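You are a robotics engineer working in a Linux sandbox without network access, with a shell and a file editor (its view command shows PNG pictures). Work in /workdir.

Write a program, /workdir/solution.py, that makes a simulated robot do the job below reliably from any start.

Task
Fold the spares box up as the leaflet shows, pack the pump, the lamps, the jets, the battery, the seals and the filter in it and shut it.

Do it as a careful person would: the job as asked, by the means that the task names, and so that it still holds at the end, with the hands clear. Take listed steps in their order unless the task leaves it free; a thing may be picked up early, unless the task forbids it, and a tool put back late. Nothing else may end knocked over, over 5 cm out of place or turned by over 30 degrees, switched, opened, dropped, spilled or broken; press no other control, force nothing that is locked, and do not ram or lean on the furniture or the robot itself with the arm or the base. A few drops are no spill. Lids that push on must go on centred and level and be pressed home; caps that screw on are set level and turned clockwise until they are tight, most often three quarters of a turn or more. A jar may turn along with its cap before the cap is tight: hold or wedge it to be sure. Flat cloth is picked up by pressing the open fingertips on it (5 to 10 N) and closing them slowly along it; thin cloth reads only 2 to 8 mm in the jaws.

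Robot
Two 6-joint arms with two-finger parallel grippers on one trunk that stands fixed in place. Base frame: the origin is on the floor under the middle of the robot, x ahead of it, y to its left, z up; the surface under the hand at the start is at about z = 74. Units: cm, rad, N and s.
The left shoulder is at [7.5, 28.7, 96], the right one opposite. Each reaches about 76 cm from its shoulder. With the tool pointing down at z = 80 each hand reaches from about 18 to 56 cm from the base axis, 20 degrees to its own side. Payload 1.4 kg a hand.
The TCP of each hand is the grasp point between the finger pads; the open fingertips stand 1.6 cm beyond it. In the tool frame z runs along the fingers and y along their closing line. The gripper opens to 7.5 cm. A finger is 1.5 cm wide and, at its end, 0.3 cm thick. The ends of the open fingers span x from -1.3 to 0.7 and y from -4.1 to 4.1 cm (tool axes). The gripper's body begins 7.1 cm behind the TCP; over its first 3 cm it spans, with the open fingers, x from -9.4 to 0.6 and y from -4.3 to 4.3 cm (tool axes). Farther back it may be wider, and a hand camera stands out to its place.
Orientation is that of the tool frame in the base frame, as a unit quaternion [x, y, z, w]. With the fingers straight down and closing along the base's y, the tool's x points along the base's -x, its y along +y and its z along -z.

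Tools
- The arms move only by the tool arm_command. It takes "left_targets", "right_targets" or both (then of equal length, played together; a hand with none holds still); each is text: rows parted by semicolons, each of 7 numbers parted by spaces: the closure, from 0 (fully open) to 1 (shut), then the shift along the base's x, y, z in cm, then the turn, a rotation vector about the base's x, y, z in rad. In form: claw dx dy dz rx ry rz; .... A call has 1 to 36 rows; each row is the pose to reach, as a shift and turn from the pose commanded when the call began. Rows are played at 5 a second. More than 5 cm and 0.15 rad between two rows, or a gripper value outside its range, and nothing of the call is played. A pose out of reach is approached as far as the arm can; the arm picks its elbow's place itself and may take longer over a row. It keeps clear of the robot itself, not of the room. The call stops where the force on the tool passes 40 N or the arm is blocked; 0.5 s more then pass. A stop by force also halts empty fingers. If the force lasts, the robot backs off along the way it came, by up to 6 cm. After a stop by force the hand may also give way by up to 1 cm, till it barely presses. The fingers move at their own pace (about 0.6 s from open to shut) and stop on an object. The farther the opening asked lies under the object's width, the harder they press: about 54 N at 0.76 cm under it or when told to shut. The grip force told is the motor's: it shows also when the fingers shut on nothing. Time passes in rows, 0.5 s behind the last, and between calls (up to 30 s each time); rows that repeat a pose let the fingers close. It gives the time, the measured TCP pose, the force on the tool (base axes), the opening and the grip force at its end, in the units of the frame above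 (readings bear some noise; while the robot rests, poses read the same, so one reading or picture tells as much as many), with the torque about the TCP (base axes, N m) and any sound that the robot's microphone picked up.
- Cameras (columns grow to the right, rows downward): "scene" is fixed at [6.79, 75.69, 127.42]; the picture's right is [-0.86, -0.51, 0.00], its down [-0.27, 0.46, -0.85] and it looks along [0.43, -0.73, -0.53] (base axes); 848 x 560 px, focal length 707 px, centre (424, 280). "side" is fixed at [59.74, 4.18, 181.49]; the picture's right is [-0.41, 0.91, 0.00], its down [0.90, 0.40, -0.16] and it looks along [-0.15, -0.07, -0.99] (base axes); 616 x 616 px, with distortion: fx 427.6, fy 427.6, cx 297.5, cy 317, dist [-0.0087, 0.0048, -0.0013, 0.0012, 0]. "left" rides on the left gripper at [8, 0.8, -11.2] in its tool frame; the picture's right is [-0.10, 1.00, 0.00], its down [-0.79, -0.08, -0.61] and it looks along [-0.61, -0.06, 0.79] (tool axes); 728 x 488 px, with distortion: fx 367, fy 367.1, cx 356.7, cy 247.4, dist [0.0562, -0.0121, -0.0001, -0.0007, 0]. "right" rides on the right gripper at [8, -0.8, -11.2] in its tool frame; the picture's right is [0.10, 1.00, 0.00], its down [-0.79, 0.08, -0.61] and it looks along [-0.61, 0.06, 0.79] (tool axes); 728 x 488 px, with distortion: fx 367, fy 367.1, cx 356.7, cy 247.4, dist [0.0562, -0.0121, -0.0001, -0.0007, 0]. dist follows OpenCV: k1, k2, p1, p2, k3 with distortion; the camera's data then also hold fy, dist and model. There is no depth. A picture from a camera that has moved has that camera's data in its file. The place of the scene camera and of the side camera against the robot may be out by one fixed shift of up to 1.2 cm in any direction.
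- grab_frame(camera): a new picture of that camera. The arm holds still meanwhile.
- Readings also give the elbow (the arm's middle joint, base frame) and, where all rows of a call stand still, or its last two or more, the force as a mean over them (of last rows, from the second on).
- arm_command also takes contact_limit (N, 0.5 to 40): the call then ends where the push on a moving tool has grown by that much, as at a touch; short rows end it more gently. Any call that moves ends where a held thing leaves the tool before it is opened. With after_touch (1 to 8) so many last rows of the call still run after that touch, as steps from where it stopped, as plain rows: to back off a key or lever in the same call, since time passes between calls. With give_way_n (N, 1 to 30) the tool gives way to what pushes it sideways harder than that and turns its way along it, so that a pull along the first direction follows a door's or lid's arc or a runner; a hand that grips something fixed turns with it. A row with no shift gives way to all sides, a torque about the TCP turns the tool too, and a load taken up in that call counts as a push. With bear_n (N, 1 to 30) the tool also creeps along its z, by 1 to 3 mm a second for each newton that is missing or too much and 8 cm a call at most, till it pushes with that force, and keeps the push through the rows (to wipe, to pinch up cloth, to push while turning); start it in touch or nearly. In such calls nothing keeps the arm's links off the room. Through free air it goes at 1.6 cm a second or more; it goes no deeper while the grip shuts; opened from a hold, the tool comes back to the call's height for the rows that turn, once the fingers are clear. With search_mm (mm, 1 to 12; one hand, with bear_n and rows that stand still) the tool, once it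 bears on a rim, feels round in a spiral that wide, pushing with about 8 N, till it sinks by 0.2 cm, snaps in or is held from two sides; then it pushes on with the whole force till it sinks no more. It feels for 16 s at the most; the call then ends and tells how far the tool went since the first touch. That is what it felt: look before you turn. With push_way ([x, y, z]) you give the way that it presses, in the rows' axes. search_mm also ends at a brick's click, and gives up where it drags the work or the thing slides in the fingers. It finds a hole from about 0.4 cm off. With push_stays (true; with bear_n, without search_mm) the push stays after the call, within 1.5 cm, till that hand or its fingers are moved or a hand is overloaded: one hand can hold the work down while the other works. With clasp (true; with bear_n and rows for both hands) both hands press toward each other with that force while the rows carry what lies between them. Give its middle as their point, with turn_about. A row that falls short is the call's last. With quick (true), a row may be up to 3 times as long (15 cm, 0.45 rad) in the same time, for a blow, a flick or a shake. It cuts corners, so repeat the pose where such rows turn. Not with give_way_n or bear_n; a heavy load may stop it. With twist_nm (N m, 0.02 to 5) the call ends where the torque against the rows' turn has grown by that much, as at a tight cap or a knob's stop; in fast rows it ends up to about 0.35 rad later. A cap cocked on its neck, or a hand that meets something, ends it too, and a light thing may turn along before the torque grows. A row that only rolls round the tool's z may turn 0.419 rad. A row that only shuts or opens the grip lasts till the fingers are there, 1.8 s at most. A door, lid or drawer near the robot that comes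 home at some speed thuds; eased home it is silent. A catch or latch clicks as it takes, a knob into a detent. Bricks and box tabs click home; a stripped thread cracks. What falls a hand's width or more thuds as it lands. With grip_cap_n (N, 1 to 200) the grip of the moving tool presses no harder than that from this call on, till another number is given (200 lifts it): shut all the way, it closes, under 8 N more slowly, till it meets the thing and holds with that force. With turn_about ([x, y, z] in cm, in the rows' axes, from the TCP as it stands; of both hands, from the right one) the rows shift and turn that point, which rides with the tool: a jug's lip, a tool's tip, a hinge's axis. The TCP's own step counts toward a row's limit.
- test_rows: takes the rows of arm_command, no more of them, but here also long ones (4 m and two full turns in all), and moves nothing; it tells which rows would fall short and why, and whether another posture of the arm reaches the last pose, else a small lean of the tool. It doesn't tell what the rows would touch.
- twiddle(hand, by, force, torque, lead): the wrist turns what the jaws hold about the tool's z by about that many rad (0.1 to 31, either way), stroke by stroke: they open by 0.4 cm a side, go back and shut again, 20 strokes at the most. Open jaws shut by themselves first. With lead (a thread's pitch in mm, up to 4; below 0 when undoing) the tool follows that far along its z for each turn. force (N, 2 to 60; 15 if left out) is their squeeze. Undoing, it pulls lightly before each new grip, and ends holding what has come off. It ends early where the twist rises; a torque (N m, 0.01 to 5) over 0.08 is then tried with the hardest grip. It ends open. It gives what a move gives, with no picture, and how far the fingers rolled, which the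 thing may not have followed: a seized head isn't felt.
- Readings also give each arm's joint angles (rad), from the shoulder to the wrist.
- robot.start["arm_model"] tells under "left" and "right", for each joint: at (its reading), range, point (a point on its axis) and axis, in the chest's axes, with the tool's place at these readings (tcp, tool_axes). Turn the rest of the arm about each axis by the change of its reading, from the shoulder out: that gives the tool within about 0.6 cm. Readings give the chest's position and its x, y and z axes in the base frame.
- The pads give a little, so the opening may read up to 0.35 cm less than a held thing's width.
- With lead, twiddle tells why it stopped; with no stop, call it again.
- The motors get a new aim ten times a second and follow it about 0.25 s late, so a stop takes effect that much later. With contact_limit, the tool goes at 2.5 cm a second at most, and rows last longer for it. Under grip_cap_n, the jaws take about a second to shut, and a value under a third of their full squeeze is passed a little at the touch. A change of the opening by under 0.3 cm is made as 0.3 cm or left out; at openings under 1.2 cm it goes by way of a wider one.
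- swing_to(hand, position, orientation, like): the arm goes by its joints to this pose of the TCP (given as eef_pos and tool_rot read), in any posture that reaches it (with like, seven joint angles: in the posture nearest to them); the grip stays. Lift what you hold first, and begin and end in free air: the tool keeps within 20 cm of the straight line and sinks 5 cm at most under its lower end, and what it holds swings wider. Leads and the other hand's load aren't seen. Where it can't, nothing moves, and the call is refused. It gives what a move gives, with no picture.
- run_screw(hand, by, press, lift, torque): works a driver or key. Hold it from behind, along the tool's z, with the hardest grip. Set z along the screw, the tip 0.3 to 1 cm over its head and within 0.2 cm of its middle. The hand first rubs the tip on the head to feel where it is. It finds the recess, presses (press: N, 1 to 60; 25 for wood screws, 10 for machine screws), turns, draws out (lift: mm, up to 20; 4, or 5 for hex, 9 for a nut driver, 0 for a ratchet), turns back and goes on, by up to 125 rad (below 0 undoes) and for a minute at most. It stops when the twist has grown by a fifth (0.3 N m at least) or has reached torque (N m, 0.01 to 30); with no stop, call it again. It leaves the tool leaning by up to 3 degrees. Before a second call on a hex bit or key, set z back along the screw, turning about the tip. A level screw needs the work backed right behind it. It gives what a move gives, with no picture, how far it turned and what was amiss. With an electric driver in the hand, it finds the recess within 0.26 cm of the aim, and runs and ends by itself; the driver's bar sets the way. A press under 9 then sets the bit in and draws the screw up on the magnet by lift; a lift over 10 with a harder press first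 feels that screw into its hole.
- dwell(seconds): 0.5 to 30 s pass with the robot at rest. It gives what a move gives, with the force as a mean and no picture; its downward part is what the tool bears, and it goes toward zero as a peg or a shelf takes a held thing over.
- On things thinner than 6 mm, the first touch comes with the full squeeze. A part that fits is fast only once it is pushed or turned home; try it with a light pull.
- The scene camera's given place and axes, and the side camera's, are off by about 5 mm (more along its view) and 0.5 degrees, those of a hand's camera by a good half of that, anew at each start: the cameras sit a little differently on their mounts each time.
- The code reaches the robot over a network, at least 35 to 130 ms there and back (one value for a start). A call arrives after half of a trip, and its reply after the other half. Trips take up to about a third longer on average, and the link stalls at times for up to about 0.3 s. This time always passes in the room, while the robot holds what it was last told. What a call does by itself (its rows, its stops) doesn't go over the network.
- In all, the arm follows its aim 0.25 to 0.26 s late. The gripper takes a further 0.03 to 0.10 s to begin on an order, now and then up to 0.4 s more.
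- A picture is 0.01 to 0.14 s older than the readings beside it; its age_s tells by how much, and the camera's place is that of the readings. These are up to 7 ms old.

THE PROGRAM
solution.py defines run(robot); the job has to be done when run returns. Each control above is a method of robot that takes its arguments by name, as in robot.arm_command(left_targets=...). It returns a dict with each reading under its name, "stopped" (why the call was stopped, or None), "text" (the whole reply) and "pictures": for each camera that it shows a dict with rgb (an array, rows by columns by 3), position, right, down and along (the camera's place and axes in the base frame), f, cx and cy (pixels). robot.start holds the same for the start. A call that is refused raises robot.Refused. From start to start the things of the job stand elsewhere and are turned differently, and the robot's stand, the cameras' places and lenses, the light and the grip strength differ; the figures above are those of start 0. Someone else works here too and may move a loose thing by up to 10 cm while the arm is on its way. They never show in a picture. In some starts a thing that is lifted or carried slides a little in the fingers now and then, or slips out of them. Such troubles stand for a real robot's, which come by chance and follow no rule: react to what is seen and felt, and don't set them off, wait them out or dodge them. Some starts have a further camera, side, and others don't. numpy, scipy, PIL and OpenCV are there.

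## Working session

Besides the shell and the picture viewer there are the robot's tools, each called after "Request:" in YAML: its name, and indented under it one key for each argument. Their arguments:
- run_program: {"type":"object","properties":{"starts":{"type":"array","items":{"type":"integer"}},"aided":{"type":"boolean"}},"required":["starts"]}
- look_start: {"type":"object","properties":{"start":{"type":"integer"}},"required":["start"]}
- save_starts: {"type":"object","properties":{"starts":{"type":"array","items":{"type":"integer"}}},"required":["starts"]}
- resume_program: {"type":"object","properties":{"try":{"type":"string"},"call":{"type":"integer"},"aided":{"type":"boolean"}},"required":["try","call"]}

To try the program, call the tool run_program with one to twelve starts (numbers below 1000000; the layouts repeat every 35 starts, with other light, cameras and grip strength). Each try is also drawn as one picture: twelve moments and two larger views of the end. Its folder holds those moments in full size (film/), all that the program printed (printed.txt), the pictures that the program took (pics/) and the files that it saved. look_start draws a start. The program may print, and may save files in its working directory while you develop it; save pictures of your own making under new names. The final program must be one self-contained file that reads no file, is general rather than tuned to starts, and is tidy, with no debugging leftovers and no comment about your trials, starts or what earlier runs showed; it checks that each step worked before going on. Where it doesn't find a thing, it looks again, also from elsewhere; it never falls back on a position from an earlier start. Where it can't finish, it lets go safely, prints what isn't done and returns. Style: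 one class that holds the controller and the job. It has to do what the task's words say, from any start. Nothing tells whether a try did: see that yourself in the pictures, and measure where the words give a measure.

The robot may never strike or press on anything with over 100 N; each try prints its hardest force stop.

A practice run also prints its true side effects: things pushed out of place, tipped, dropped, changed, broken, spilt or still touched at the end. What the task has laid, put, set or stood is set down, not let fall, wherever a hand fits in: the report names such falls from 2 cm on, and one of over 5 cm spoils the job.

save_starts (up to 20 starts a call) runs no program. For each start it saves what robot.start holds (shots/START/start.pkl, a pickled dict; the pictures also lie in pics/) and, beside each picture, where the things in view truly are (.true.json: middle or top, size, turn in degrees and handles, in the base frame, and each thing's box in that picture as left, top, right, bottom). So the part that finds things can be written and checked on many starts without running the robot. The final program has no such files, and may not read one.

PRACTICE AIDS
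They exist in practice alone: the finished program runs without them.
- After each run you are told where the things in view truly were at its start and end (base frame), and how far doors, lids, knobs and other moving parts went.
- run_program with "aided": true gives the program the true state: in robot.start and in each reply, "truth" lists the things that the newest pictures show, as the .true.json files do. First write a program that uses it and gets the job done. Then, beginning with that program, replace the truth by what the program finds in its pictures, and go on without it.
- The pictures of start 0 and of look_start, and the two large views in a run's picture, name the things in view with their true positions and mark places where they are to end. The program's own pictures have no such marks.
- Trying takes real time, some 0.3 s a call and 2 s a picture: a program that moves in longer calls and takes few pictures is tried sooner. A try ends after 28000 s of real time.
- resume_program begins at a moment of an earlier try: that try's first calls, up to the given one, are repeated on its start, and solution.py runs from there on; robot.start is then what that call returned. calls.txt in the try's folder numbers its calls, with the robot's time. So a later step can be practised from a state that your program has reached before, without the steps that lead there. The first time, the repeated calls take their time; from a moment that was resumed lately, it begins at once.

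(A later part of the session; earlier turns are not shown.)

Request:
resume_program:
  try: "runs/132_start110"
  call: 693
  aided: true

```text
start 110: the program ran to its end; ended at 1294 s after 89 calls; force stops 0; side effects: none; picture: runs/133_start110/film.png
truly, at the start (base frame, cm): spares box middle [53.3, 1.2, 74.1], turned 17.0 degrees; pump middle [41.5, 40.4, 75.0], turned -34.0 degrees; spares box inside top [53.2, 1.4, 74.3], turned 17.0 degrees; lamps middle [68.2, 32.3, 74.8], turned -108.0 degrees; jets middle [29.6, 23.7, 74.9], turned -93.0 degrees; battery middle [57.2, -28.2, 75.0], turned 148.0 degrees; seals middle [53.6, -40.5, 74.8], turned -74.0 degrees; filter middle [70.4, -23.6, 75.0], turned -177.0 degrees; spares box left lid wing middle [35.8, 18.3, 74.1], turned to 0.0 degrees (shut 90.0, open 0.0); spares box left back ear middle [37.9, 7.8, 74.1], turned to 0.0 degrees (shut 90.0, open 0.0); spares box lid middle [47.1, 21.4, 74.1], turned to 0.0 degrees (shut 90.0, open 0.0); spares box back wall middle [50.1, 11.6, 74.1], turned to -0.0 degrees (shut 90.0, open 0.0); spares box lid flap middle [44.2, 30.9, 74.1], turned to 0.0 degrees (shut 90.0, open 0.0); spares box left side middle [41.0, -2.5, 74.1], turned to 0.0 degrees (shut 90.0, open 0.0); spares box right lid wing middle [58.3, 25.2, 74.1], turned to 0.0 degrees (shut 90.0, open 0.0); spares box right back ear middle [62.4, 15.2, 74.1], turned to 0.0 degrees (shut 90.0, open 0.0)
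truly, at the end (base frame, cm): spares box middle [38.3, -0.8, 74.1], turned -5.0 degrees; pump middle [34.1, 4.3, 75.3], turned 175.0 degrees; spares box inside top [38.3, -0.6, 74.3], turned -5.0 degrees; lamps middle [41.0, 2.6, 75.1], turned -95.0 degrees; jets middle [44.0, -3.7, 75.2], turned 86.0 degrees; battery middle [32.8, -2.3, 75.3], turned -96.0 degrees; seals middle [38.4, -4.7, 75.1], turned -94.0 degrees; filter middle [44.7, 2.6, 75.3], turned -96.0 degrees; spares box wall top middle [37.6, -8.6, 79.5], turned to 83.1 degrees (shut 90.0, open 0.0); spares box left front ear middle [30.4, -8.0, 76.8], turned to 89.6 degrees (shut 90.0, open 0.0); spares box front wall middle [37.6, -9.0, 76.8], turned to 89.5 degrees (shut 90.0, open 0.0); spares box left back ear middle [31.7, 7.6, 76.8], turned to 89.5 degrees (shut 90.0, open 0.0); spares box inner wall middle [37.6, -8.2, 76.9], turned to 96.1 degrees (shut 90.0, open 0.0); spares box lid flap middle [37.7, -7.8, 76.6], turned to 85.1 degrees (shut 90.0, open 0.0); spares box back wall middle [39.0, 7.4, 76.8], turned to 87.7 degrees (shut 90.0, open 0.0); spares box right front ear middle [44.8, -9.2, 76.8], turned to 89.6 degrees (shut 90.0, open 0.0)
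truly, parts that move: spares box left lid wing turns from 90 (shut) to 0 (open) degrees: 0 at the start, 0 to 145.7 on the way, 88.1 at the end; spares box left back ear turns from 90 (shut) to 0 (open) degrees: 0 at the start, -14.5 to 151.9 on the way, 89.5 at the end; spares box lid turns from 90 (shut) to 0 (open) degrees: 0 at the start, -0.9 to 94.8 on the way, 94.7 at the end; spares box back wall turns from 90 (shut) to 0 (open) degrees: -0 at the start, -2.2 to 90.5 on the way, 87.7 at the end; spares box lid flap turns from 90 (shut) to 0 (open) degrees: 0 at the start, 0 to 128.8 on the way, 85.1 at the end; spares box left side turns from 90 (shut) to 0 (open) degrees: 0 at the start, 0 to 142.8 on the way, 89.7 at the end; spares box right lid wing turns from 90 (shut) to 0 (open) degrees: 0 at the start, 0 to 150.8 on the way, 88.5 at the end; spares box right back ear turns from 90 (shut) to 0 (open) degrees: 0 at the start, -27.8 to 152.6 on the way, 89.5 at the end
```

```bash
cd /workdir && python3 tools/sum.py 133 && python3 tools/build.py && grep -n "say(\|truth\|open(\|pickle" solution.py; python3 -m pyflakes solution.py 2>&1 | head; tail -8 solution.py; cp solution.py old/solution_134.py
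```

```text
# 133_start110 | 18@693: fi>T fi | 19@730: | 20@734: D U | 21@781:
2092 lines
python3.13: No module named pyflakes
                break
        else:
            print("The box is folded, packed and shut.")
        self.withdraw()


def run(robot):
    SparesBoxJob(robot).run()
```

Request:
run_program:
  starts: [140,141,142,143,144,145,146,147,148,149,150,152]

```text
start 140: the program ran to its end; ended at 1121 s after 693 calls; force stops 1, the hardest at 40 N; side effects: none; picture: runs/134_start140/film.png
truly, at the start (base frame, cm): spares box middle [48.6, -3.1, 74.1], turned 12.0 degrees; pump middle [38.9, 40.3, 75.0], turned -166.0 degrees; spares box inside top [48.6, -2.9, 74.3], turned 12.0 degrees; lamps middle [66.6, 22.5, 74.8], turned -5.0 degrees; jets middle [44.0, 34.9, 74.9], turned -174.0 degrees; battery middle [47.0, -28.8, 75.0], turned 62.0 degrees; seals middle [31.8, -30.3, 74.8], turned -78.0 degrees; filter middle [57.1, -44.1, 75.0], turned -160.0 degrees; spares box left lid wing middle [32.5, 15.4, 74.1], turned to 0.0 degrees (shut 90.0, open 0.0); spares box left back ear middle [33.8, 4.7, 74.1], turned to 0.0 degrees (shut 90.0, open 0.0); spares box lid middle [44.1, 17.6, 74.1], turned to 0.0 degrees (shut 90.0, open 0.0); spares box back wall middle [46.3, 7.5, 74.1], turned to -0.0 degrees (shut 90.0, open 0.0); spares box lid flap middle [41.9, 27.2, 74.1], turned to 0.0 degrees (shut 90.0, open 0.0); spares box left side middle [36.1, -5.8, 74.1], turned to 0.0 degrees (shut 90.0, open 0.0); spares box right lid wing middle [55.5, 20.4, 74.1], turned to 0.0 degrees (shut 90.0, open 0.0); spares box right back ear middle [58.8, 10.2, 74.1], turned to 0.0 degrees (shut 90.0, open 0.0)
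truly, at the end (base frame, cm): spares box middle [39.6, -0.9, 74.1], turned -5.0 degrees; pump middle [34.9, 4.6, 75.3], turned -3.0 degrees; spares box inside top [39.6, -0.7, 74.3], turned -5.0 degrees; lamps middle [41.0, 2.9, 75.1], turned -94.0 degrees; jets middle [45.8, 2.4, 75.2], turned 85.0 degrees; battery middle [34.5, -2.7, 75.3], turned 85.0 degrees; filter middle [45.5, -4.7, 75.3], turned -95.0 degrees; spares box wall top middle [39.0, -8.7, 79.5], turned to 86.3 degrees (shut 90.0, open 0.0); spares box left front ear middle [31.8, -8.2, 76.8], turned to 89.6 degrees (shut 90.0, open 0.0); spares box left back ear middle [33.0, 7.5, 76.8], turned to 89.5 degrees (shut 90.0, open 0.0); spares box front wall middle [38.9, -9.1, 76.8], turned to 89.5 degrees (shut 90.0, open 0.0); spares box inner wall middle [39.0, -8.4, 76.9], turned to 92.9 degrees (shut 90.0, open 0.0); spares box lid flap middle [39.0, -7.9, 76.6], turned to 85.0 degrees (shut 90.0, open 0.0); spares box back wall middle [40.2, 7.3, 76.8], turned to 87.7 degrees (shut 90.0, open 0.0); spares box right front ear middle [46.1, -9.3, 76.8], turned to 89.6 degrees (shut 90.0, open 0.0); spares box right back ear middle [47.4, 6.3, 76.8], turned to 89.5 degrees (shut 90.0, open 0.0)
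truly, parts that move: spares box left lid wing turns from 90 (shut) to 0 (open) degrees: 0 at the start, 0 to 150.1 on the way, 88.1 at the end; spares box left back ear turns from 90 (shut) to 0 (open) degrees: 0 at the start, -15.9 to 152.4 on the way, 89.5 at the end; spares box lid turns from 90 (shut) to 0 (open) degrees: 0 at the start, -2.8 to 94.7 on the way, 94.7 at the end; spares box back wall turns from 90 (shut) to 0 (open) degrees: -0 at the start, -1.9 to 90.5 on the way, 87.7 at the end; spares box lid flap turns from 90 (shut) to 0 (open) degrees: 0 at the start, -0.1 to 119.6 on the way, 85 at the end; spares box left side turns from 90 (shut) to 0 (open) degrees: 0 at the start, 0 to 143.3 on the way, 89.7 at the end; spares box right lid wing turns from 90 (shut) to 0 (open) degrees: 0 at the start, 0 to 150.3 on the way, 88.2 at the end; spares box right back ear turns from 90 (shut) to 0 (open) degrees: 0 at the start, -28.7 to 152 on the way, 89.5 at the end
The box is folded, packed and shut.

start 141: the program ran to its end; ended at 1121 s after 673 calls; force stops 1, the hardest at 40 N; side effects: none; picture: runs/134_start141/film.png
truly, at the start (base frame, cm): spares box middle [43.8, -1.6, 74.1], turned -2.0 degrees; pump middle [28.2, 37.2, 75.0], turned -70.0 degrees; spares box inside top [43.8, -1.4, 74.3], turned -2.0 degrees; lamps middle [46.8, 40.8, 74.8], turned -29.0 degrees; jets middle [59.1, 39.3, 74.9], turned 72.0 degrees; battery middle [61.9, -29.0, 75.0], turned 51.0 degrees; seals middle [38.8, -30.8, 74.8], turned 42.0 degrees; filter middle [52.6, -46.6, 75.0], turned -42.0 degrees; spares box left back ear middle [31.4, 9.7, 74.1], turned to 0.0 degrees (shut 90.0, open 0.0); spares box left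 lid wing middle [32.9, 20.3, 74.1], turned to 0.0 degrees (shut 90.0, open 0.0); spares box lid middle [44.6, 19.5, 74.1], turned to 0.0 degrees (shut 90.0, open 0.0); spares box back wall middle [44.2, 9.2, 74.1], turned to -0.0 degrees (shut 90.0, open 0.0); spares box left side middle [31.0, -1.1, 74.1], turned to 0.0 degrees (shut 90.0, open 0.0); spares box lid flap middle [45.0, 29.4, 74.1], turned to 0.0 degrees (shut 90.0, open 0.0); spares box right lid wing middle [56.4, 19.4, 74.1], turned to 0.0 degrees (shut 90.0, open 0.0); spares box left front ear middle [30.6, -11.8, 74.1], turned to -0.0 degrees (shut 90.0, open 0.0)
truly, at the end (base frame, cm): spares box middle [38.7, -0.9, 74.1], turned -4.0 degrees; pump middle [33.7, 3.5, 75.3], turned 178.0 degrees; spares box inside top [38.7, -0.7, 74.3], turned -4.0 degrees; battery middle [33.3, -2.2, 75.3], turned 85.0 degrees; seals middle [38.9, -4.1, 75.1], turned 86.0 degrees; filter middle [44.3, -4.6, 75.3], turned 86.0 degrees; spares box wall top middle [38.2, -8.7, 79.5], turned to 85.5 degrees (shut 90.0, open 0.0); spares box left front ear middle [30.9, -8.2, 76.8], turned to 89.6 degrees (shut 90.0, open 0.0); spares box front wall middle [38.1, -9.0, 76.8], turned to 89.5 degrees (shut 90.0, open 0.0); spares box left back ear middle [32.0, 7.4, 76.8], turned to 89.5 degrees (shut 90.0, open 0.0); spares box inner wall middle [38.2, -8.3, 76.9], turned to 93.7 degrees (shut 90.0, open 0.0); spares box lid flap middle [38.2, -7.9, 76.6], turned to 85.1 degrees (shut 90.0, open 0.0); spares box back wall middle [39.3, 7.4, 76.8], turned to 87.8 degrees (shut 90.0, open 0.0); spares box right front ear middle [45.4, -9.2, 76.8], turned to 89.6 degrees (shut 90.0, open 0.0); spares box right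 back ear middle [46.4, 6.5, 76.8], turned to 89.5 degrees (shut 90.0, open 0.0); spares box lid middle [38.7, -0.2, 79.1], turned to 94.7 degrees (shut 90.0, open 0.0)
truly, parts that move: spares box left back ear turns from 90 (shut) to 0 (open) degrees: 0 at the start, -14.4 to 152.3 on the way, 89.5 at the end; spares box left lid wing turns from 90 (shut) to 0 (open) degrees: 0 at the start, 0 to 145 on the way, 88.1 at the end; spares box lid turns from 90 (shut) to 0 (open) degrees: 0 at the start, -1.3 to 94.7 on the way, 94.7 at the end; spares box back wall turns from 90 (shut) to 0 (open) degrees: -0 at the start, -3.2 to 90.5 on the way, 87.8 at the end; spares box left side turns from 90 (shut) to 0 (open) degrees: 0 at the start, 0 to 142.9 on the way, 89.8 at the end; spares box lid flap turns from 90 (shut) to 0 (open) degrees: 0 at the start, -0.1 to 126.1 on the way, 85.1 at the end; spares box right lid wing turns from 90 (shut) to 0 (open) degrees: 0 at the start, 0 to 151.1 on the way, 88.6 at the end; spares box left front ear turns from 90 (shut) to 0 (open) degrees: -0 at the start, -14.2 to 152.3 on the way, 89.6 at the end
The box is folded, packed and shut.

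start 142: the program ran to its end; ended at 1222 s after 749 calls; force stops 3, the hardest at 40 N; side effects: none; picture: runs/134_start142/film.png
truly, at the start (base frame, cm): spares box middle [43.8, -3.7, 74.1], turned 0.0 degrees; pump middle [40.6, 38.2, 75.0], turned 5.0 degrees; spares box inside top [43.8, -3.6, 74.3], turned 0.0 degrees; lamps middle [55.5, 42.6, 74.8], turned -56.0 degrees; jets middle [56.5, 31.5, 74.9], turned 2.0 degrees; battery middle [28.3, -22.7, 75.0], turned -9.0 degrees; seals middle [66.7, -32.0, 74.8], turned -116.0 degrees; filter middle [39.8, -29.4, 75.0], turned 48.0 degrees; spares box left lid wing middle [32.1, 17.8, 74.1], turned to 0.0 degrees (shut 90.0, open 0.0); spares box lid middle [43.9, 17.4, 74.1], turned to 0.0 degrees (shut 90.0, open 0.0); spares box left back ear middle [31.0, 7.1, 74.1], turned to 0.0 degrees (shut 90.0, open 0.0); spares box lid flap middle [43.9, 27.2, 74.1], turned to 0.0 degrees (shut 90.0, open 0.0); spares box back wall middle [43.8, 7.1, 74.1], turned to -0.0 degrees (shut 90.0, open 0.0); spares box right lid wing middle [55.6, 17.7, 74.1], turned to 0.0 degrees (shut 90.0, open 0.0); spares box left side middle [31.0, -3.7, 74.1], turned to 0.0 degrees (shut 90.0, open 0.0); spares box right back ear middle [56.6, 7.0, 74.1], turned to 0.0 degrees (shut 90.0, open 0.0)
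truly, at the end (base frame, cm): spares box middle [39.3, -1.6, 74.1], turned -5.0 degrees; pump middle [34.9, 3.6, 75.3], turned 174.0 degrees; spares box inside top [39.3, -1.5, 74.3], turned -5.0 degrees; lamps middle [41.4, 1.9, 75.1], turned 85.0 degrees; jets middle [46.3, 1.6, 75.2], turned -95.0 degrees; battery middle [34.0, -3.7, 75.3], turned 85.0 degrees; seals middle [40.2, -2.6, 76.0], turned -96.0 degrees; filter middle [45.0, -5.3, 75.3], turned 84.0 degrees; spares box wall top middle [38.6, -9.5, 79.5], turned to 84.8 degrees (shut 90.0, open 0.0); spares box left front ear middle [31.4, -8.8, 76.8], turned to 89.6 degrees (shut 90.0, open 0.0); spares box front wall middle [38.6, -9.8, 76.8], turned to 89.5 degrees (shut 90.0, open 0.0); spares box inner wall middle [38.7, -9.1, 76.9], turned to 94.4 degrees (shut 90.0, open 0.0); spares box left back ear middle [32.8, 6.8, 76.8], turned to 89.5 degrees (shut 90.0, open 0.0); spares box lid flap middle [38.7, -8.6, 76.6], turned to 85.1 degrees (shut 90.0, open 0.0); spares box back wall middle [40.0, 6.6, 76.8], turned to 87.7 degrees (shut 90.0, open 0.0); spares box right front ear middle [45.8, -10.1, 76.8], turned to 89.6 degrees (shut 90.0, open 0.0)
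truly, parts that move: spares box left lid wing turns from 90 (shut) to 0 (open) degrees: 0 at the start, 0 to 148.3 on the way, 88.1 at the end; spares box lid turns from 90 (shut) to 0 (open) degrees: 0 at the start, -0.4 to 94.7 on the way, 94.7 at the end; spares box left back ear turns from 90 (shut) to 0 (open) degrees: 0 at the start, -12.6 to 152.6 on the way, 89.5 at the end; spares box lid flap turns from 90 (shut) to 0 (open) degrees: 0 at the start, -0.1 to 122.7 on the way, 85.1 at the end; spares box back wall turns from 90 (shut) to 0 (open) degrees: -0 at the start, -3.8 to 90.5 on the way, 87.7 at the end; spares box right lid wing turns from 90 (shut) to 0 (open) degrees: 0 at the start, 0 to 152.4 on the way, 89.4 at the end; spares box left side turns from 90 (shut) to 0 (open) degrees: 0 at the start, 0 to 142 on the way, 89.7 at the end; spares box right back ear turns from 90 (shut) to 0 (open) degrees: 0 at the start, -33.2 to 152.2 on the way, 89.5 at the end
The box is folded, packed and shut.

start 143: the program ran to its end; ended at 1221 s after 739 calls; force stops 0; side effects: none; picture: runs/134_start143/film.png
truly, at the start (base frame, cm): spares box middle [43.2, 12.3, 74.1], turned 1.0 degrees; pump middle [71.0, 42.9, 75.0], turned -44.0 degrees; spares box inside top [43.2, 12.5, 74.3], turned 1.0 degrees; lamps middle [43.8, 57.4, 74.8], turned 38.0 degrees; jets middle [60.2, 52.0, 74.9], turned -36.0 degrees; battery middle [39.5, -32.0, 75.0], turned 125.0 degrees; seals middle [36.9, -20.9, 74.8], turned 42.0 degrees; filter middle [50.5, -15.8, 75.0], turned -66.0 degrees; spares box left lid wing middle [31.0, 33.5, 74.1], turned to 0.0 degrees (shut 90.0, open 0.0); spares box lid flap middle [42.6,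 43.3, 74.1], turned to 0.0 degrees (shut 90.0, open 0.0); spares box lid middle [42.8, 33.4, 74.1], turned to 0.0 degrees (shut 90.0, open 0.0); spares box left back ear middle [30.2, 22.8, 74.1], turned to 0.0 degrees (shut 90.0, open 0.0)
truly, at the end (base frame, cm): spares box middle [39.2, -0.3, 74.1], turned -4.0 degrees; spares box wall top middle [38.6, -8.1, 79.5], turned to 86.6 degrees (shut 90.0, open 0.0); spares box front wall middle [38.6, -8.4, 76.8], turned to 89.5 degrees (shut 90.0, open 0.0); spares box back wall middle [39.8, 8.0, 76.8], turned to 87.8 degrees (shut 90.0, open 0.0); spares box inner wall middle [38.6, -7.7, 76.9], turned to 92.7 degrees (shut 90.0, open 0.0); spares box lid flap middle [38.7, -7.3, 76.6], turned to 85.1 degrees (shut 90.0, open 0.0); spares box left lid wing middle [29.5, 0.9, 77.1], turned to 88.1 degrees (shut 90.0, open 0.0); spares box lid middle [39.3, 0.4, 79.1], turned to 94.7 degrees (shut 90.0, open 0.0); spares box left side middle [29.1, 0.5, 76.8], turned to 89.7 degrees (shut 90.0, open 0.0); spares box right side middle [49.4, -1.0, 76.8], turned to 89.7 degrees (shut 90.0, open 0.0); spares box right lid wing middle [49.0, -0.5, 77.1], turned to 88.3 degrees (shut 90.0, open 0.0)
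truly, parts that move: spares box left lid wing turns from 90 (shut) to 0 (open) degrees: 0 at the start, 0 to 147.9 on the way, 88.1 at the end; spares box lid flap turns from 90 (shut) to 0 (open) degrees: 0 at the start, -0.1 to 117.3 on the way, 85.1 at the end; spares box lid turns from 90 (shut) to 0 (open) degrees: 0 at the start, -0.7 to 94.7 on the way, 94.7 at the end; spares box left back ear turns from 90 (shut) to 0 (open) degrees: 0 at the start, -17.8 to 152.5 on the way, 89.4 at the end; spares box back wall turns from 90 (shut) to 0 (open) degrees: -0 at the start, -1.1 to 90.5 on the way, 87.8 at the end; spares box left side turns from 90 (shut) to 0 (open) degrees: 0 at the start, 0 to 144 on the way, 89.7 at the end; spares box right lid wing turns from 90 (shut) to 0 (open) degrees: 0 at the start, 0 to 150.4 on the way, 88.3 at the end; spares box right back ear turns from 90 (shut) to 0 (open) degrees: 0 at the start, -28.6 to 150.6 on the way, 89.4 at the end
The box is folded, packed and shut.

start 144: the program ran to its end; ended at 1151 s after 701 calls; force stops 1, the hardest at 40 N; side effects: none; picture: runs/134_start144/film.png
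truly, at the start (base frame, cm): spares box middle [47.5, 1.4, 74.1], turned -35.0 degrees; pump middle [36.8, 29.2, 75.0], turned -128.0 degrees; spares box inside top [47.6, 1.6, 74.3], turned -35.0 degrees; lamps middle [52.3, 40.0, 74.8], turned 10.0 degrees; jets middle [70.5, 52.1, 74.9], turned -178.0 degrees; battery middle [48.9, -38.0, 75.0], turned -58.0 degrees; seals middle [35.1, -21.3, 74.8], turned -89.0 degrees; filter middle [50.6, -28.8, 75.0], turned 84.0 degrees; spares box inner wall middle [38.0, -12.4, 74.1], turned to -0.0 degrees (shut 90.0, open 0.0); spares box wall top middle [39.7, -9.9, 74.1], turned to -0.0 degrees (shut 90.0, open 0.0); spares box left front ear middle [30.9, -0.2, 74.1], turned to -0.0 degrees (shut 90.0, open 0.0); spares box front wall middle [41.4, -7.5, 74.1], turned to -0.0 degrees (shut 90.0, open 0.0); spares box left side middle [37.0, 8.7, 74.1], turned to 0.0 degrees (shut 90.0, open 0.0); spares box right front ear middle [52.0, -14.7, 74.1], turned to -0.0 degrees (shut 90.0, open 0.0); spares box right side middle [58.1, -5.8, 74.1], turned to 0.0 degrees (shut 90.0, open 0.0); spares box left back ear middle [43.1, 17.6, 74.1], turned to 0.0 degrees (shut 90.0, open 0.0)
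truly, at the end (base frame, cm): spares box middle [39.2, -1.4, 74.1], turned -4.0 degrees; pump middle [34.7, 4.0, 75.3], turned -4.0 degrees; spares box inside top [39.2, -1.2, 74.3], turned -4.0 degrees; lamps middle [40.5, 2.2, 75.1], turned -94.0 degrees; jets middle [45.6, 2.2, 75.2], turned 86.0 degrees; battery middle [33.9, -2.8, 75.3], turned 85.0 degrees; seals middle [39.4, -5.4, 75.1], turned -94.0 degrees; filter middle [45.1, -4.9, 75.3], turned 86.0 degrees; spares box wall top middle [38.6, -9.2, 79.5], turned to 83.9 degrees (shut 90.0, open 0.0); spares box left front ear middle [31.4, -8.6, 76.8], turned to 89.6 degrees (shut 90.0, open 0.0); spares box front wall middle [38.6, -9.5, 76.8], turned to 89.5 degrees (shut 90.0, open 0.0); spares box inner wall middle [38.7, -8.8, 76.9], turned to 95.3 degrees (shut 90.0, open 0.0); spares box lid flap middle [38.7, -8.4, 76.6], turned to 85.1 degrees (shut 90.0, open 0.0); spares box left back ear middle [32.6, 7.0, 76.8], turned to 89.5 degrees (shut 90.0, open 0.0); spares box back wall middle [39.8, 6.9, 76.8], turned to 87.7 degrees (shut 90.0, open 0.0); spares box right front ear middle [45.8, -9.7, 76.8], turned to 89.6 degrees (shut 90.0, open 0.0)
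truly, parts that move: spares box inner wall turns from 90 (shut) to 0 (open) degrees: -0 at the start, -0 to 109.8 on the way, 95.3 at the end; spares box wall top turns from 90 (shut) to 0 (open) degrees: -0 at the start, -0.1 to 97.2 on the way, 83.9 at the end; spares box left front ear turns from 90 (shut) to 0 (open) degrees: -0 at the start, -11.5 to 152.4 on the way, 89.6 at the end; spares box front wall turns from 90 (shut) to 0 (open) degrees: -0 at the start, -0 to 90.5 on the way, 89.5 at the end; spares box left side turns from 90 (shut) to 0 (open) degrees: 0 at the start, 0 to 141.6 on the way, 89.7 at the end; spares box right front ear turns from 90 (shut) to 0 (open) degrees: -0 at the start, -22.9 to 152.5 on the way, 89.6 at the end; spares box right side turns from 90 (shut) to 0 (open) degrees: 0 at the start, 0 to 146.2 on the way, 89.7 at the end; spares box left back ear turns from 90 (shut) to 0 (open) degrees: 0 at the start, -11.7 to 151.7 on the way, 89.5 at the end
The box is folded, packed and shut.

start 145: the program ran to its end; ended at 1241 s after 738 calls; force stops 0; side effects: none; picture: runs/134_start145/film.png
truly, at the start (base frame, cm): spares box middle [53.3, 1.2, 74.1], turned 17.0 degrees; pump middle [41.5, 40.4, 75.0], turned -34.0 degrees; spares box inside top [53.2, 1.4, 74.3], turned 17.0 degrees; lamps middle [68.2, 32.3, 74.8], turned -108.0 degrees; jets middle [29.6, 23.7, 74.9], turned -93.0 degrees; battery middle [57.2, -28.2, 75.0], turned 148.0 degrees; seals middle [53.6, -40.5, 74.8], turned -74.0 degrees; filter middle [70.4, -23.6, 75.0], turned -177.0 degrees; spares box left lid wing middle [35.8, 18.3, 74.1], turned to 0.0 degrees (shut 90.0, open 0.0); spares box left front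 ear middle [44.1, -12.8, 74.1], turned to -0.0 degrees (shut 90.0, open 0.0); spares box left back ear middle [37.9, 7.8, 74.1], turned to 0.0 degrees (shut 90.0, open 0.0); spares box lid middle [47.1, 21.4, 74.1], turned to 0.0 degrees (shut 90.0, open 0.0); spares box left side middle [41.0, -2.5, 74.1], turned to 0.0 degrees (shut 90.0, open 0.0); spares box back wall middle [50.1, 11.6, 74.1], turned to -0.0 degrees (shut 90.0, open 0.0); spares box lid flap middle [44.2, 30.9, 74.1], turned to 0.0 degrees (shut 90.0, open 0.0); spares box front wall middle [56.4, -9.1, 74.1], turned to -0.0 degrees (shut 90.0, open 0.0)
truly, at the end (base frame, cm): spares box middle [39.1, 0.9, 74.1], turned -3.0 degrees; spares box inside top [39.1, 1.0, 74.3], turned -3.0 degrees; lamps middle [41.4, 4.5, 75.1], turned -94.0 degrees; jets middle [46.9, 3.8, 75.2], turned 87.0 degrees; battery middle [33.6, -0.6, 75.3], turned -93.0 degrees; seals middle [39.2, -3.2, 75.1], turned -93.0 degrees; filter middle [45.2, -0.9, 76.2], turned -100.0 degrees; spares box wall top middle [38.6, -7.0, 79.5], turned to 87.2 degrees (shut 90.0, open 0.0); spares box left back ear middle [32.3, 9.1, 76.8], turned to 89.5 degrees (shut 90.0, open 0.0); spares box left front ear middle [31.4, -6.5, 76.8], turned to 89.6 degrees (shut 90.0, open 0.0); spares box front wall middle [38.6, -7.3, 76.8], turned to 89.5 degrees (shut 90.0, open 0.0); spares box back wall middle [39.5, 9.1, 76.8], turned to 87.7 degrees (shut 90.0, open 0.0); spares box inner wall middle [38.6, -6.6, 76.9], turned to 92.1 degrees (shut 90.0, open 0.0); spares box lid flap middle [38.7, -6.1, 76.6], turned to 85.0 degrees (shut 90.0, open 0.0); spares box right front ear middle [45.8, -7.4, 76.8], turned to 89.6 degrees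 (shut 90.0, open 0.0); spares box right back ear middle [46.7, 8.3, 76.8], turned to 89.5 degrees (shut 90.0, open 0.0)
truly, parts that move: spares box left lid wing turns from 90 (shut) to 0 (open) degrees: 0 at the start, 0 to 148 on the way, 88.1 at the end; spares box left front ear turns from 90 (shut) to 0 (open) degrees: -0 at the start, -14.1 to 152.3 on the way, 89.6 at the end; spares box left back ear turns from 90 (shut) to 0 (open) degrees: 0 at the start, -14.3 to 152.3 on the way, 89.5 at the end; spares box lid turns from 90 (shut) to 0 (open) degrees: 0 at the start, -0.5 to 94.8 on the way, 94.7 at the end; spares box left side turns from 90 (shut) to 0 (open) degrees: 0 at the start, 0 to 142.8 on the way, 89.9 at the end; spares box back wall turns from 90 (shut) to 0 (open) degrees: -0 at the start, -1.4 to 90.5 on the way, 87.7 at the end; spares box lid flap turns from 90 (shut) to 0 (open) degrees: 0 at the start, -0.1 to 116.5 on the way, 85 at the end; spares box front wall turns from 90 (shut) to 0 (open) degrees: -0 at the start, -0 to 90.5 on the way, 89.5 at the end
Once more, since the box doesn't stay in its place.
The box is folded, packed and shut.

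start 146: the program ran to its end; ended at 1235 s after 716 calls; force stops 0; side effects: none; picture: runs/134_start146/film.png
truly, at the start (base frame, cm): spares box middle [45.8, -2.4, 74.1], turned 33.0 degrees; pump middle [34.6, 44.2, 75.0], turned 47.0 degrees; spares box inside top [45.7, -2.2, 74.3], turned 33.0 degrees; lamps middle [47.3, 34.5, 74.8], turned 33.0 degrees; jets middle [42.8, 42.2, 74.9], turned 107.0 degrees; battery middle [43.3, -37.3, 75.0], turned 143.0 degrees; seals middle [64.4, -37.7, 74.8], turned 180.0 degrees; filter middle [64.2, -21.8, 75.0], turned 54.0 degrees; spares box lid middle [34.2, 15.3, 74.1], turned to -0.0 degrees (shut 90.0, open 0.0); spares box left lid wing middle [24.2, 9.1, 74.1], turned to 0.0 degrees (shut 90.0, open 0.0); spares box lid flap middle [28.9, 23.5, 74.1], turned to 0.0 degrees (shut 90.0, open 0.0); spares box back wall middle [39.9, 6.7, 74.1], turned to -0.0 degrees (shut 90.0, open 0.0); spares box left back ear middle [29.2, -0.4, 74.1], turned to 0.0 degrees (shut 90.0, open 0.0); spares box right lid wing middle [43.9, 22.0, 74.1], turned to 0.0 degrees (shut 90.0, open 0.0); spares box right back ear middle [50.6, 13.6, 74.1], turned to 0.0 degrees (shut 90.0, open 0.0); spares box left side middle [35.1, -9.4, 74.1], turned to 0.0 degrees (shut 90.0, open 0.0)
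truly, at the end (base frame, cm): spares box middle [38.5, -0.4, 74.1], turned -4.0 degrees; spares box inside top [38.6, -0.2, 74.3], turned -4.0 degrees; lamps middle [40.0, 3.6, 75.1], turned -93.0 degrees; battery middle [33.1, -2.4, 75.3], turned -93.0 degrees; seals middle [38.7, -3.5, 75.1], turned -94.0 degrees; filter middle [43.9, -4.5, 75.3], turned 86.0 degrees; spares box wall top middle [38.0, -8.2, 79.5], turned to 84.6 degrees (shut 90.0, open 0.0); spares box left back ear middle [31.8, 7.9, 76.8], turned to 89.5 degrees (shut 90.0, open 0.0); spares box left front ear middle [30.8, -7.7, 76.8], turned to 89.6 degrees (shut 90.0, open 0.0); spares box front wall middle [38.0, -8.5, 76.8], turned to 89.5 degrees (shut 90.0, open 0.0); spares box inner wall middle [38.1, -7.8, 76.9], turned to 94.6 degrees (shut 90.0, open 0.0); spares box back wall middle [39.1, 7.9, 76.8], turned to 87.7 degrees (shut 90.0, open 0.0); spares box lid flap middle [38.1, -7.3, 76.6], turned to 85.1 degrees (shut 90.0, open 0.0); spares box right front ear middle [45.2, -8.6, 76.8], turned to 89.6 degrees (shut 90.0, open 0.0); spares box right back ear middle [46.3, 7.0, 76.8], turned to 89.5 degrees (shut 90.0, open 0.0); spares box left lid wing middle [28.8, 0.7, 77.1], turned to 88.1 degrees (shut 90.0, open 0.0)
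truly, parts that move: spares box lid turns from 90 (shut) to 0 (open) degrees: -0 at the start, -0.8 to 94.8 on the way, 94.7 at the end; spares box left lid wing turns from 90 (shut) to 0 (open) degrees: 0 at the start, 0 to 145.4 on the way, 88.1 at the end; spares box lid flap turns from 90 (shut) to 0 (open) degrees: 0 at the start, -0.2 to 118.8 on the way, 85.1 at the end; spares box back wall turns from 90 (shut) to 0 (open) degrees: -0 at the start, -2.4 to 90.5 on the way, 87.7 at the end; spares box left back ear turns from 90 (shut) to 0 (open) degrees: 0 at the start, -15 to 152.2 on the way, 89.5 at the end; spares box right lid wing turns from 90 (shut) to 0 (open) degrees: 0 at the start, 0 to 150.1 on the way, 88.1 at the end; spares box right back ear turns from 90 (shut) to 0 (open) degrees: 0 at the start, -27.8 to 151.4 on the way, 89.5 at the end; spares box left side turns from 90 (shut) to 0 (open) degrees: 0 at the start, 0 to 143.2 on the way, 89.7 at the end
The box is folded, packed and shut.

start 147: the program ran to its end; ended at 1198 s after 702 calls; force stops 2, the hardest at 40 N; side effects: none; picture: runs/134_start147/film.png
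truly, at the start (base frame, cm): spares box middle [44.3, -2.1, 74.1], turned -2.0 degrees; pump middle [69.5, 34.5, 75.0], turned 91.0 degrees; spares box inside top [44.4, -2.0, 74.3], turned -2.0 degrees; lamps middle [42.2, 38.2, 74.8], turned -5.0 degrees; jets middle [31.4, 35.5, 74.9], turned 61.0 degrees; battery middle [64.8, -42.8, 75.0], turned 40.0 degrees; seals middle [53.4, -44.2, 74.8], turned 135.0 degrees; filter middle [45.1, -30.4, 75.0], turned 163.0 degrees; spares box left back ear middle [32.0, 9.1, 74.1], turned to 0.0 degrees (shut 90.0, open 0.0); spares box left front ear middle [31.1, -12.4, 74.1], turned to -0.0 degrees (shut 90.0, open 0.0); spares box inner wall middle [43.7, -18.9, 74.1], turned to -0.0 degrees (shut 90.0, open 0.0); spares box left lid wing middle [33.5, 19.8, 74.1], turned to 0.0 degrees (shut 90.0, open 0.0); spares box wall top middle [43.8, -15.9, 74.1], turned to -0.0 degrees (shut 90.0, open 0.0); spares box front wall middle [43.9, -13.0, 74.1], turned to -0.0 degrees (shut 90.0, open 0.0); spares box left side middle [31.5, -1.6, 74.1], turned to 0.0 degrees (shut 90.0, open 0.0); spares box back wall middle [44.8, 8.7, 74.1], turned to -0.0 degrees (shut 90.0, open 0.0)
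truly, at the end (base frame, cm): spares box middle [39.5, -0.4, 74.1], turned -4.0 degrees; pump middle [35.0, 4.9, 75.3], turned -3.0 degrees; spares box inside top [39.5, -0.2, 74.3], turned -4.0 degrees; lamps middle [40.9, 3.3, 75.1], turned -94.0 degrees; jets middle [45.8, 3.1, 75.2], turned -94.0 degrees; battery middle [34.2, -2.3, 75.3], turned 85.0 degrees; seals middle [39.8, -3.8, 75.1], turned -95.0 degrees; filter middle [45.0, -4.5, 75.3], turned -95.0 degrees; spares box wall top middle [38.8, -8.2, 79.5], turned to 84.4 degrees (shut 90.0, open 0.0); spares box left front ear middle [31.6, -7.6, 76.8], turned to 89.6 degrees (shut 90.0, open 0.0); spares box left back ear middle [32.8, 8.0, 76.8], turned to 89.5 degrees (shut 90.0, open 0.0); spares box front wall middle [38.8, -8.5, 76.8], turned to 89.5 degrees (shut 90.0, open 0.0); spares box inner wall middle [38.9, -7.8, 76.9], turned to 94.8 degrees (shut 90.0, open 0.0); spares box lid flap middle [38.9, -7.4, 76.6], turned to 85.1 degrees (shut 90.0, open 0.0); spares box back wall middle [40.1, 7.9, 76.8], turned to 87.7 degrees (shut 90.0, open 0.0); spares box right front ear middle [46.0, -8.8, 76.8], turned to 89.6 degrees (shut 90.0, open 0.0)
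truly, parts that move: spares box left back ear turns from 90 (shut) to 0 (open) degrees: 0 at the start, -19.3 to 152.1 on the way, 89.5 at the end; spares box left front ear turns from 90 (shut) to 0 (open) degrees: -0 at the start, -19.1 to 152 on the way, 89.6 at the end; spares box inner wall turns from 90 (shut) to 0 (open) degrees: -0 at the start, -0 to 109.9 on the way, 94.8 at the end; spares box left lid wing turns from 90 (shut) to 0 (open) degrees: 0 at the start, 0 to 149 on the way, 88.4 at the end; spares box wall top turns from 90 (shut) to 0 (open) degrees: -0 at the start, -0 to 96.8 on the way, 84.4 at the end; spares box front wall turns from 90 (shut) to 0 (open) degrees: -0 at the start, -0 to 90.5 on the way, 89.5 at the end; spares box left side turns from 90 (shut) to 0 (open) degrees: 0 at the start, 0 to 144.6 on the way, 89.7 at the end; spares box back wall turns from 90 (shut) to 0 (open) degrees: -0 at the start, -2 to 90.5 on the way, 87.7 at the end
The box is folded, packed and shut.

start 148: the program ran to its end; ended at 401 s after 266 calls; force stops 2, the hardest at 40 N; side effects: spares box right side is still touched; picture: runs/134_start148/film.png
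truly, at the start (base frame, cm): spares box middle [45.0, -8.5, 74.1], turned 45.0 degrees; pump middle [35.8, 27.3, 75.0], turned -117.0 degrees; spares box inside top [44.9, -8.4, 74.3], turned 45.0 degrees; lamps middle [57.7, 23.5, 74.8], turned 148.0 degrees; jets middle [55.0, 43.0, 74.9], turned 149.0 degrees; battery middle [36.5, -42.8, 75.0], turned 2.0 degrees; seals middle [36.7, -34.8, 74.8], turned -116.0 degrees; filter middle [51.2, -32.6, 75.0], turned 167.0 degrees; spares box left side middle [35.9, -17.6, 74.1], turned to 0.0 degrees (shut 90.0, open 0.0); spares box left front ear middle [43.6, -25.2, 74.1], turned to -0.0 degrees (shut 90.0, open 0.0); spares box left back ear middle [28.3, -10.0, 74.1], turned to 0.0 degrees (shut 90.0, open 0.0); spares box front wall middle [52.7, -16.2, 74.1], turned to -0.0 degrees (shut 90.0, open 0.0); spares box back wall middle [37.3, -0.9, 74.1], turned to -0.0 degrees (shut 90.0, open 0.0); spares box wall top middle [54.8, -18.3, 74.1], turned to -0.0 degrees (shut 90.0, open 0.0); spares box inner wall middle [56.9, -20.4, 74.1], turned to -0.0 degrees (shut 90.0, open 0.0); spares box left lid wing middle [21.5, -1.7, 74.1], turned to 0.0 degrees (shut 90.0, open 0.0)
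truly, at the end (base frame, cm): spares box middle [39.0, 1.3, 74.1], turned -5.0 degrees; pump middle [36.5, 42.2, 75.0], turned -158.0 degrees; spares box inside top [39.0, 1.5, 74.3], turned -5.0 degrees; lamps middle [47.1, 40.9, 74.8], turned -164.0 degrees; jets middle [55.0, 43.0, 74.9], turned 149.0 degrees; battery middle [36.5, -42.8, 75.0], turned 2.0 degrees; filter middle [46.8, -39.2, 75.0], turned 168.0 degrees; spares box right front ear middle [49.0, -10.3, 76.7], turned to -7.9 degrees (shut 90.0, open 0.0); spares box right side middle [49.5, 0.4, 76.8], turned to 81.4 degrees (shut 90.0, open 0.0); spares box front wall middle [38.1, -9.5, 74.2], turned to 0.9 degrees (shut 90.0, open 0.0); spares box wall top middle [37.8, -12.4, 74.2], turned to 0.9 degrees (shut 90.0, open 0.0); spares box inner wall middle [37.6, -15.3, 74.4], turned to 0.7 degrees (shut 90.0, open 0.0); spares box right back ear middle [51.0, 11.0, 76.7], turned to -10.9 degrees (shut 90.0, open 0.0); spares box back wall middle [40.0, 12.1, 74.2], turned to 0.0 degrees (shut 90.0, open 0.0); spares box left front ear middle [25.4, -8.3, 74.6], turned to 1.2 degrees (shut 90.0, open 0.0); spares box left side middle [26.3, 2.4, 74.6], turned to 8.9 degrees (shut 90.0, open 0.0)
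truly, parts that move: spares box left side turns from 90 (shut) to 0 (open) degrees: 0 at the start, 0 to 9.3 on the way, 8.9 at the end; spares box left front ear turns from 90 (shut) to 0 (open) degrees: -0 at the start, -0 to 4.8 on the way, 1.2 at the end; spares box left back ear turns from 90 (shut) to 0 (open) degrees: 0 at the start, 0 to 0.5 on the way, 0.5 at the end; spares box front wall turns from 90 (shut) to 0 (open) degrees: -0 at the start, -0 to 4.7 on the way, 0.9 at the end; spares box back wall turns from 90 (shut) to 0 (open) degrees: -0 at the start, -2.5 to 3.3 on the way, 0 at the end; spares box wall top turns from 90 (shut) to 0 (open) degrees: -0 at the start, -0 to 1.1 on the way, 0.9 at the end; spares box inner wall turns from 90 (shut) to 0 (open) degrees: -0 at the start, -0.1 to 0.8 on the way, 0.7 at the end; spares box left lid wing turns from 90 (shut) to 0 (open) degrees: 0 at the start, 0 to 1.4 on the way, 1.3 at the end
Once more, since the box can't be made out.
Stopped: the box can't be made out. Not done: the right side; the right front ear; the left side; the left front ear; the front wall with its top and the inner wall; the right back ear; the left back ear; the right wing; the left wing; the lid's flap; the back wall; packing the pump; packing the lamps; packing the jets; packing the battery; packing the seals; packing the filter; seeing that all is packed; shutting the lid.

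start 149: the program ran to its end; ended at 1165 s after 718 calls; force stops 1, the hardest at 40 N; side effects: none; picture: runs/134_start149/film.png
truly, at the start (base frame, cm): spares box middle [46.5, -9.6, 74.1], turned -31.0 degrees; pump middle [41.3, 30.5, 75.0], turned 97.0 degrees; spares box inside top [46.6, -9.5, 74.3], turned -31.0 degrees; lamps middle [38.7, 21.6, 74.8], turned -145.0 degrees; jets middle [39.6, 47.3, 74.9], turned -106.0 degrees; battery middle [57.8, -39.0, 75.0], turned 176.0 degrees; seals middle [36.3, -31.5, 74.8], turned 133.0 degrees; filter middle [46.5, -48.7, 75.0], turned -49.0 degrees; spares box left front ear middle [30.0, -12.4, 74.1], turned to -0.0 degrees (shut 90.0, open 0.0); spares box inner wall middle [37.9, -24.1, 74.1], turned to -0.0 degrees (shut 90.0, open 0.0); spares box wall top middle [39.4, -21.5, 74.1], turned to -0.0 degrees (shut 90.0, open 0.0); spares box front wall middle [41.0, -19.0, 74.1], turned to -0.0 degrees (shut 90.0, open 0.0); spares box left side middle [35.5, -3.1, 74.1], turned to 0.0 degrees (shut 90.0, open 0.0); spares box right front ear middle [52.0, -25.4, 74.1], turned to -0.0 degrees (shut 90.0, open 0.0); spares box left back ear middle [41.0, 6.1, 74.1], turned to 0.0 degrees (shut 90.0, open 0.0); spares box right side middle [57.5, -16.2, 74.1], turned to 0.0 degrees (shut 90.0, open 0.0)
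truly, at the end (base frame, cm): spares box middle [40.2, -1.8, 74.1], turned -4.0 degrees; pump middle [35.8, 2.6, 75.3], turned -4.0 degrees; spares box inside top [40.2, -1.6, 74.3], turned -4.0 degrees; lamps middle [42.1, 2.3, 75.1], turned 86.0 degrees; jets middle [47.2, 1.5, 75.2], turned 87.0 degrees; battery middle [34.9, -3.9, 75.3], turned -94.0 degrees; seals middle [40.7, -5.9, 75.1], turned -94.0 degrees; filter middle [46.1, -5.0, 75.3], turned 86.0 degrees; spares box wall top middle [39.6, -9.6, 79.5], turned to 83.8 degrees (shut 90.0, open 0.0); spares box left front ear middle [32.4, -9.1, 76.8], turned to 89.6 degrees (shut 90.0, open 0.0); spares box left back ear middle [33.5, 6.5, 76.8], turned to 89.5 degrees (shut 90.0, open 0.0); spares box front wall middle [39.6, -10.0, 76.8], turned to 89.5 degrees (shut 90.0, open 0.0); spares box inner wall middle [39.7, -9.3, 76.9], turned to 95.4 degrees (shut 90.0, open 0.0); spares box lid flap middle [39.7, -8.8, 76.6], turned to 85.1 degrees (shut 90.0, open 0.0); spares box back wall middle [40.8, 6.4, 76.8], turned to 87.8 degrees (shut 90.0, open 0.0); spares box right front ear middle [46.9, -10.1, 76.8], turned to 89.6 degrees (shut 90.0, open 0.0)
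truly, parts that move: spares box left front ear turns from 90 (shut) to 0 (open) degrees: -0 at the start, -16.2 to 152.4 on the way, 89.6 at the end; spares box inner wall turns from 90 (shut) to 0 (open) degrees: -0 at the start, -0.4 to 110.1 on the way, 95.4 at the end; spares box wall top turns from 90 (shut) to 0 (open) degrees: -0 at the start, -0.3 to 97.3 on the way, 83.8 at the end; spares box front wall turns from 90 (shut) to 0 (open) degrees: -0 at the start, -0 to 90.5 on the way, 89.5 at the end; spares box left side turns from 90 (shut) to 0 (open) degrees: 0 at the start, 0 to 143.4 on the way, 89.9 at the end; spares box right front ear turns from 90 (shut) to 0 (open) degrees: -0 at the start, -27.8 to 152.1 on the way, 89.6 at the end; spares box left back ear turns from 90 (shut) to 0 (open) degrees: 0 at the start, -16.4 to 151.7 on the way, 89.5 at the end; spares box right side turns from 90 (shut) to 0 (open) degrees: 0 at the start, 0 to 148.1 on the way, 89.7 at the end
The box is folded, packed and shut.

start 150: the program ran to its end; ended at 1192 s after 712 calls; force stops 2, the hardest at 40 N; side effects: none; picture: runs/134_start150/film.png
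truly, at the start (base frame, cm): spares box middle [34.9, 1.3, 74.1], turned -9.0 degrees; pump middle [64.8, 42.1, 75.0], turned -92.0 degrees; spares box inside top [34.9, 1.5, 74.3], turned -9.0 degrees; lamps middle [21.8, 36.0, 74.8], turned 100.0 degrees; jets middle [48.6, 41.2, 74.9], turned -56.0 degrees; battery middle [47.7, -23.5, 75.0], turned -49.0 degrees; seals middle [22.6, -26.4, 74.8], turned 124.0 degrees; filter middle [32.2, -39.1, 75.0], turned -131.0 degrees; spares box lid middle [38.1, 22.2, 74.1], turned to 0.0 degrees (shut 90.0, open 0.0); spares box left lid wing middle [26.5, 24.3, 74.1], turned to 0.0 degrees (shut 90.0, open 0.0); spares box back wall middle [36.5, 12.0, 74.1], turned to -0.0 degrees (shut 90.0, open 0.0); spares box left back ear middle [23.9, 13.9, 74.1], turned to 0.0 degrees (shut 90.0, open 0.0); spares box lid flap middle [39.6, 31.9, 74.1], turned to 0.0 degrees (shut 90.0, open 0.0); spares box left front ear middle [20.6, -7.4, 74.1], turned to -0.0 degrees (shut 90.0, open 0.0); spares box front wall middle [33.2, -9.4, 74.1], turned to -0.0 degrees (shut 90.0, open 0.0); spares box wall top middle [32.8, -12.3, 74.1], turned to -0.0 degrees (shut 90.0, open 0.0)
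truly, at the end (base frame, cm): spares box middle [39.1, -0.6, 74.1], turned -5.0 degrees; pump middle [34.4, 4.2, 75.3], turned 175.0 degrees; spares box inside top [39.1, -0.4, 74.3], turned -5.0 degrees; lamps middle [40.4, 3.4, 75.1], turned 85.0 degrees; jets middle [45.7, 3.0, 75.2], turned 85.0 degrees; battery middle [33.7, -2.6, 75.3], turned 85.0 degrees; seals middle [39.3, -4.1, 75.1], turned -95.0 degrees; spares box wall top middle [38.5, -8.4, 79.5], turned to 85.7 degrees (shut 90.0, open 0.0); spares box left back ear middle [32.5, 7.9, 76.8], turned to 89.5 degrees (shut 90.0, open 0.0); spares box left front ear middle [31.3, -7.8, 76.8], turned to 89.6 degrees (shut 90.0, open 0.0); spares box front wall middle [38.4, -8.7, 76.8], turned to 89.5 degrees (shut 90.0, open 0.0); spares box inner wall middle [38.5, -8.0, 76.9], turned to 93.5 degrees (shut 90.0, open 0.0); spares box lid flap middle [38.5, -7.5, 76.6], turned to 85.0 degrees (shut 90.0, open 0.0); spares box back wall middle [39.8, 7.7, 76.8], turned to 87.7 degrees (shut 90.0, open 0.0); spares box right front ear middle [45.7, -9.0, 76.8], turned to 89.6 degrees (shut 90.0, open 0.0); spares box right back ear middle [46.9, 6.7, 76.8], turned to 89.5 degrees (shut 90.0, open 0.0)
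truly, parts that move: spares box lid turns from 90 (shut) to 0 (open) degrees: 0 at the start, -0.4 to 94.7 on the way, 94.7 at the end; spares box left lid wing turns from 90 (shut) to 0 (open) degrees: 0 at the start, 0 to 149.9 on the way, 88.1 at the end; spares box back wall turns from 90 (shut) to 0 (open) degrees: -0 at the start, -1.4 to 90.5 on the way, 87.7 at the end; spares box left back ear turns from 90 (shut) to 0 (open) degrees: 0 at the start, -17.8 to 152.3 on the way, 89.5 at the end; spares box lid flap turns from 90 (shut) to 0 (open) degrees: 0 at the start, 0 to 117.2 on the way, 85 at the end; spares box left front ear turns from 90 (shut) to 0 (open) degrees: -0 at the start, -17.6 to 152.3 on the way, 89.6 at the end; spares box front wall turns from 90 (shut) to 0 (open) degrees: -0 at the start, -0 to 90.5 on the way, 89.5 at the end; spares box wall top turns from 90 (shut) to 0 (open) degrees: -0 at the start, -0 to 97.4 on the way, 85.7 at the end
The box is folded, packed and shut.

start 152: the program ran to its end; ended at 1262 s after 766 calls; force stops 1, the hardest at 40 N; side effects: none; picture: runs/134_start152/film.png
truly, at the start (base frame, cm): spares box middle [49.8, 11.0, 74.1], turned 146.0 degrees; pump middle [32.4, 30.5, 75.0], turned -161.0 degrees; spares box inside top [49.7, 10.8, 74.3], turned 146.0 degrees; lamps middle [43.4, 38.9, 74.8], turned 114.0 degrees; jets middle [58.9, 39.9, 74.9], turned -109.0 degrees; battery middle [30.3, -27.4, 75.0], turned 12.0 degrees; seals middle [52.4, -27.1, 74.8], turned -141.0 degrees; filter middle [68.6, -27.0, 75.0], turned -96.0 degrees; spares box right back ear middle [33.1, 9.2, 74.1], turned to 0.0 degrees (shut 90.0, open 0.0); spares box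 right side middle [39.2, 18.1, 74.1], turned to 0.0 degrees (shut 90.0, open 0.0); spares box right lid wing middle [28.0, -0.2, 74.1], turned to 0.0 degrees (shut 90.0, open 0.0); spares box right front ear middle [45.2, 27.0, 74.1], turned to -0.0 degrees (shut 90.0, open 0.0); spares box back wall middle [43.7, 2.0, 74.1], turned to -0.0 degrees (shut 90.0, open 0.0); spares box lid middle [37.9, -6.5, 74.1], turned to 0.0 degrees (shut 90.0, open 0.0); spares box front wall middle [55.8, 19.9, 74.1], turned to -0.0 degrees (shut 90.0, open 0.0); spares box lid flap middle [32.4, -14.7, 74.1], turned to 0.0 degrees (shut 90.0, open 0.0)
truly, at the end (base frame, cm): spares box middle [40.9, 1.2, 74.1], turned -178.0 degrees; spares box inside top [40.9, 1.0, 74.3], turned -178.0 degrees; lamps middle [42.0, 3.9, 75.1], turned 91.0 degrees; jets middle [46.9, 4.5, 75.2], turned -88.0 degrees; battery middle [35.6, -1.8, 75.3], turned 92.0 degrees; seals middle [41.5, -3.0, 75.1], turned -89.0 degrees; filter middle [46.7, -3.1, 75.3], turned 91.0 degrees; spares box wall top middle [40.7, 9.0, 79.5], turned to 84.7 degrees (shut 90.0, open 0.0); spares box right back ear middle [33.9, -6.9, 76.8], turned to 89.5 degrees (shut 90.0, open 0.0); spares box front wall middle [40.7, 9.3, 76.8], turned to 89.5 degrees (shut 90.0, open 0.0); spares box inner wall middle [40.7, 8.6, 76.9], turned to 94.5 degrees (shut 90.0, open 0.0); spares box lid flap middle [40.7, 8.2, 76.6], turned to 85.1 degrees (shut 90.0, open 0.0); spares box back wall middle [41.1, -7.1, 76.8], turned to 87.8 degrees (shut 90.0, open 0.0); spares box left front ear middle [47.9, 9.2, 76.8], turned to 89.6 degrees (shut 90.0, open 0.0); spares box left back ear middle [48.3, -6.5, 76.8], turned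 to 89.5 degrees (shut 90.0, open 0.0); spares box right side middle [30.7, 0.9, 76.8], turned to 89.7 degrees (shut 90.0, open 0.0)
truly, parts that move: spares box right back ear turns from 90 (shut) to 0 (open) degrees: 0 at the start, -20.6 to 153.6 on the way, 89.5 at the end; spares box right side turns from 90 (shut) to 0 (open) degrees: 0 at the start, 0 to 145 on the way, 89.7 at the end; spares box right lid wing turns from 90 (shut) to 0 (open) degrees: 0 at the start, 0 to 147.6 on the way, 88.1 at the end; spares box right front ear turns from 90 (shut) to 0 (open) degrees: -0 at the start, -20.3 to 152.5 on the way, 89.6 at the end; spares box back wall turns from 90 (shut) to 0 (open) degrees: -0 at the start, -1.8 to 90.5 on the way, 87.8 at the end; spares box lid turns from 90 (shut) to 0 (open) degrees: 0 at the start, -0.5 to 94.7 on the way, 94.7 at the end; spares box front wall turns from 90 (shut) to 0 (open) degrees: -0 at the start, -0 to 90.5 on the way, 89.5 at the end; spares box lid flap turns from 90 (shut) to 0 (open) degrees: 0 at the start, -0.1 to 131.4 on the way, 85.1 at the end
The box is folded, packed and shut.
```

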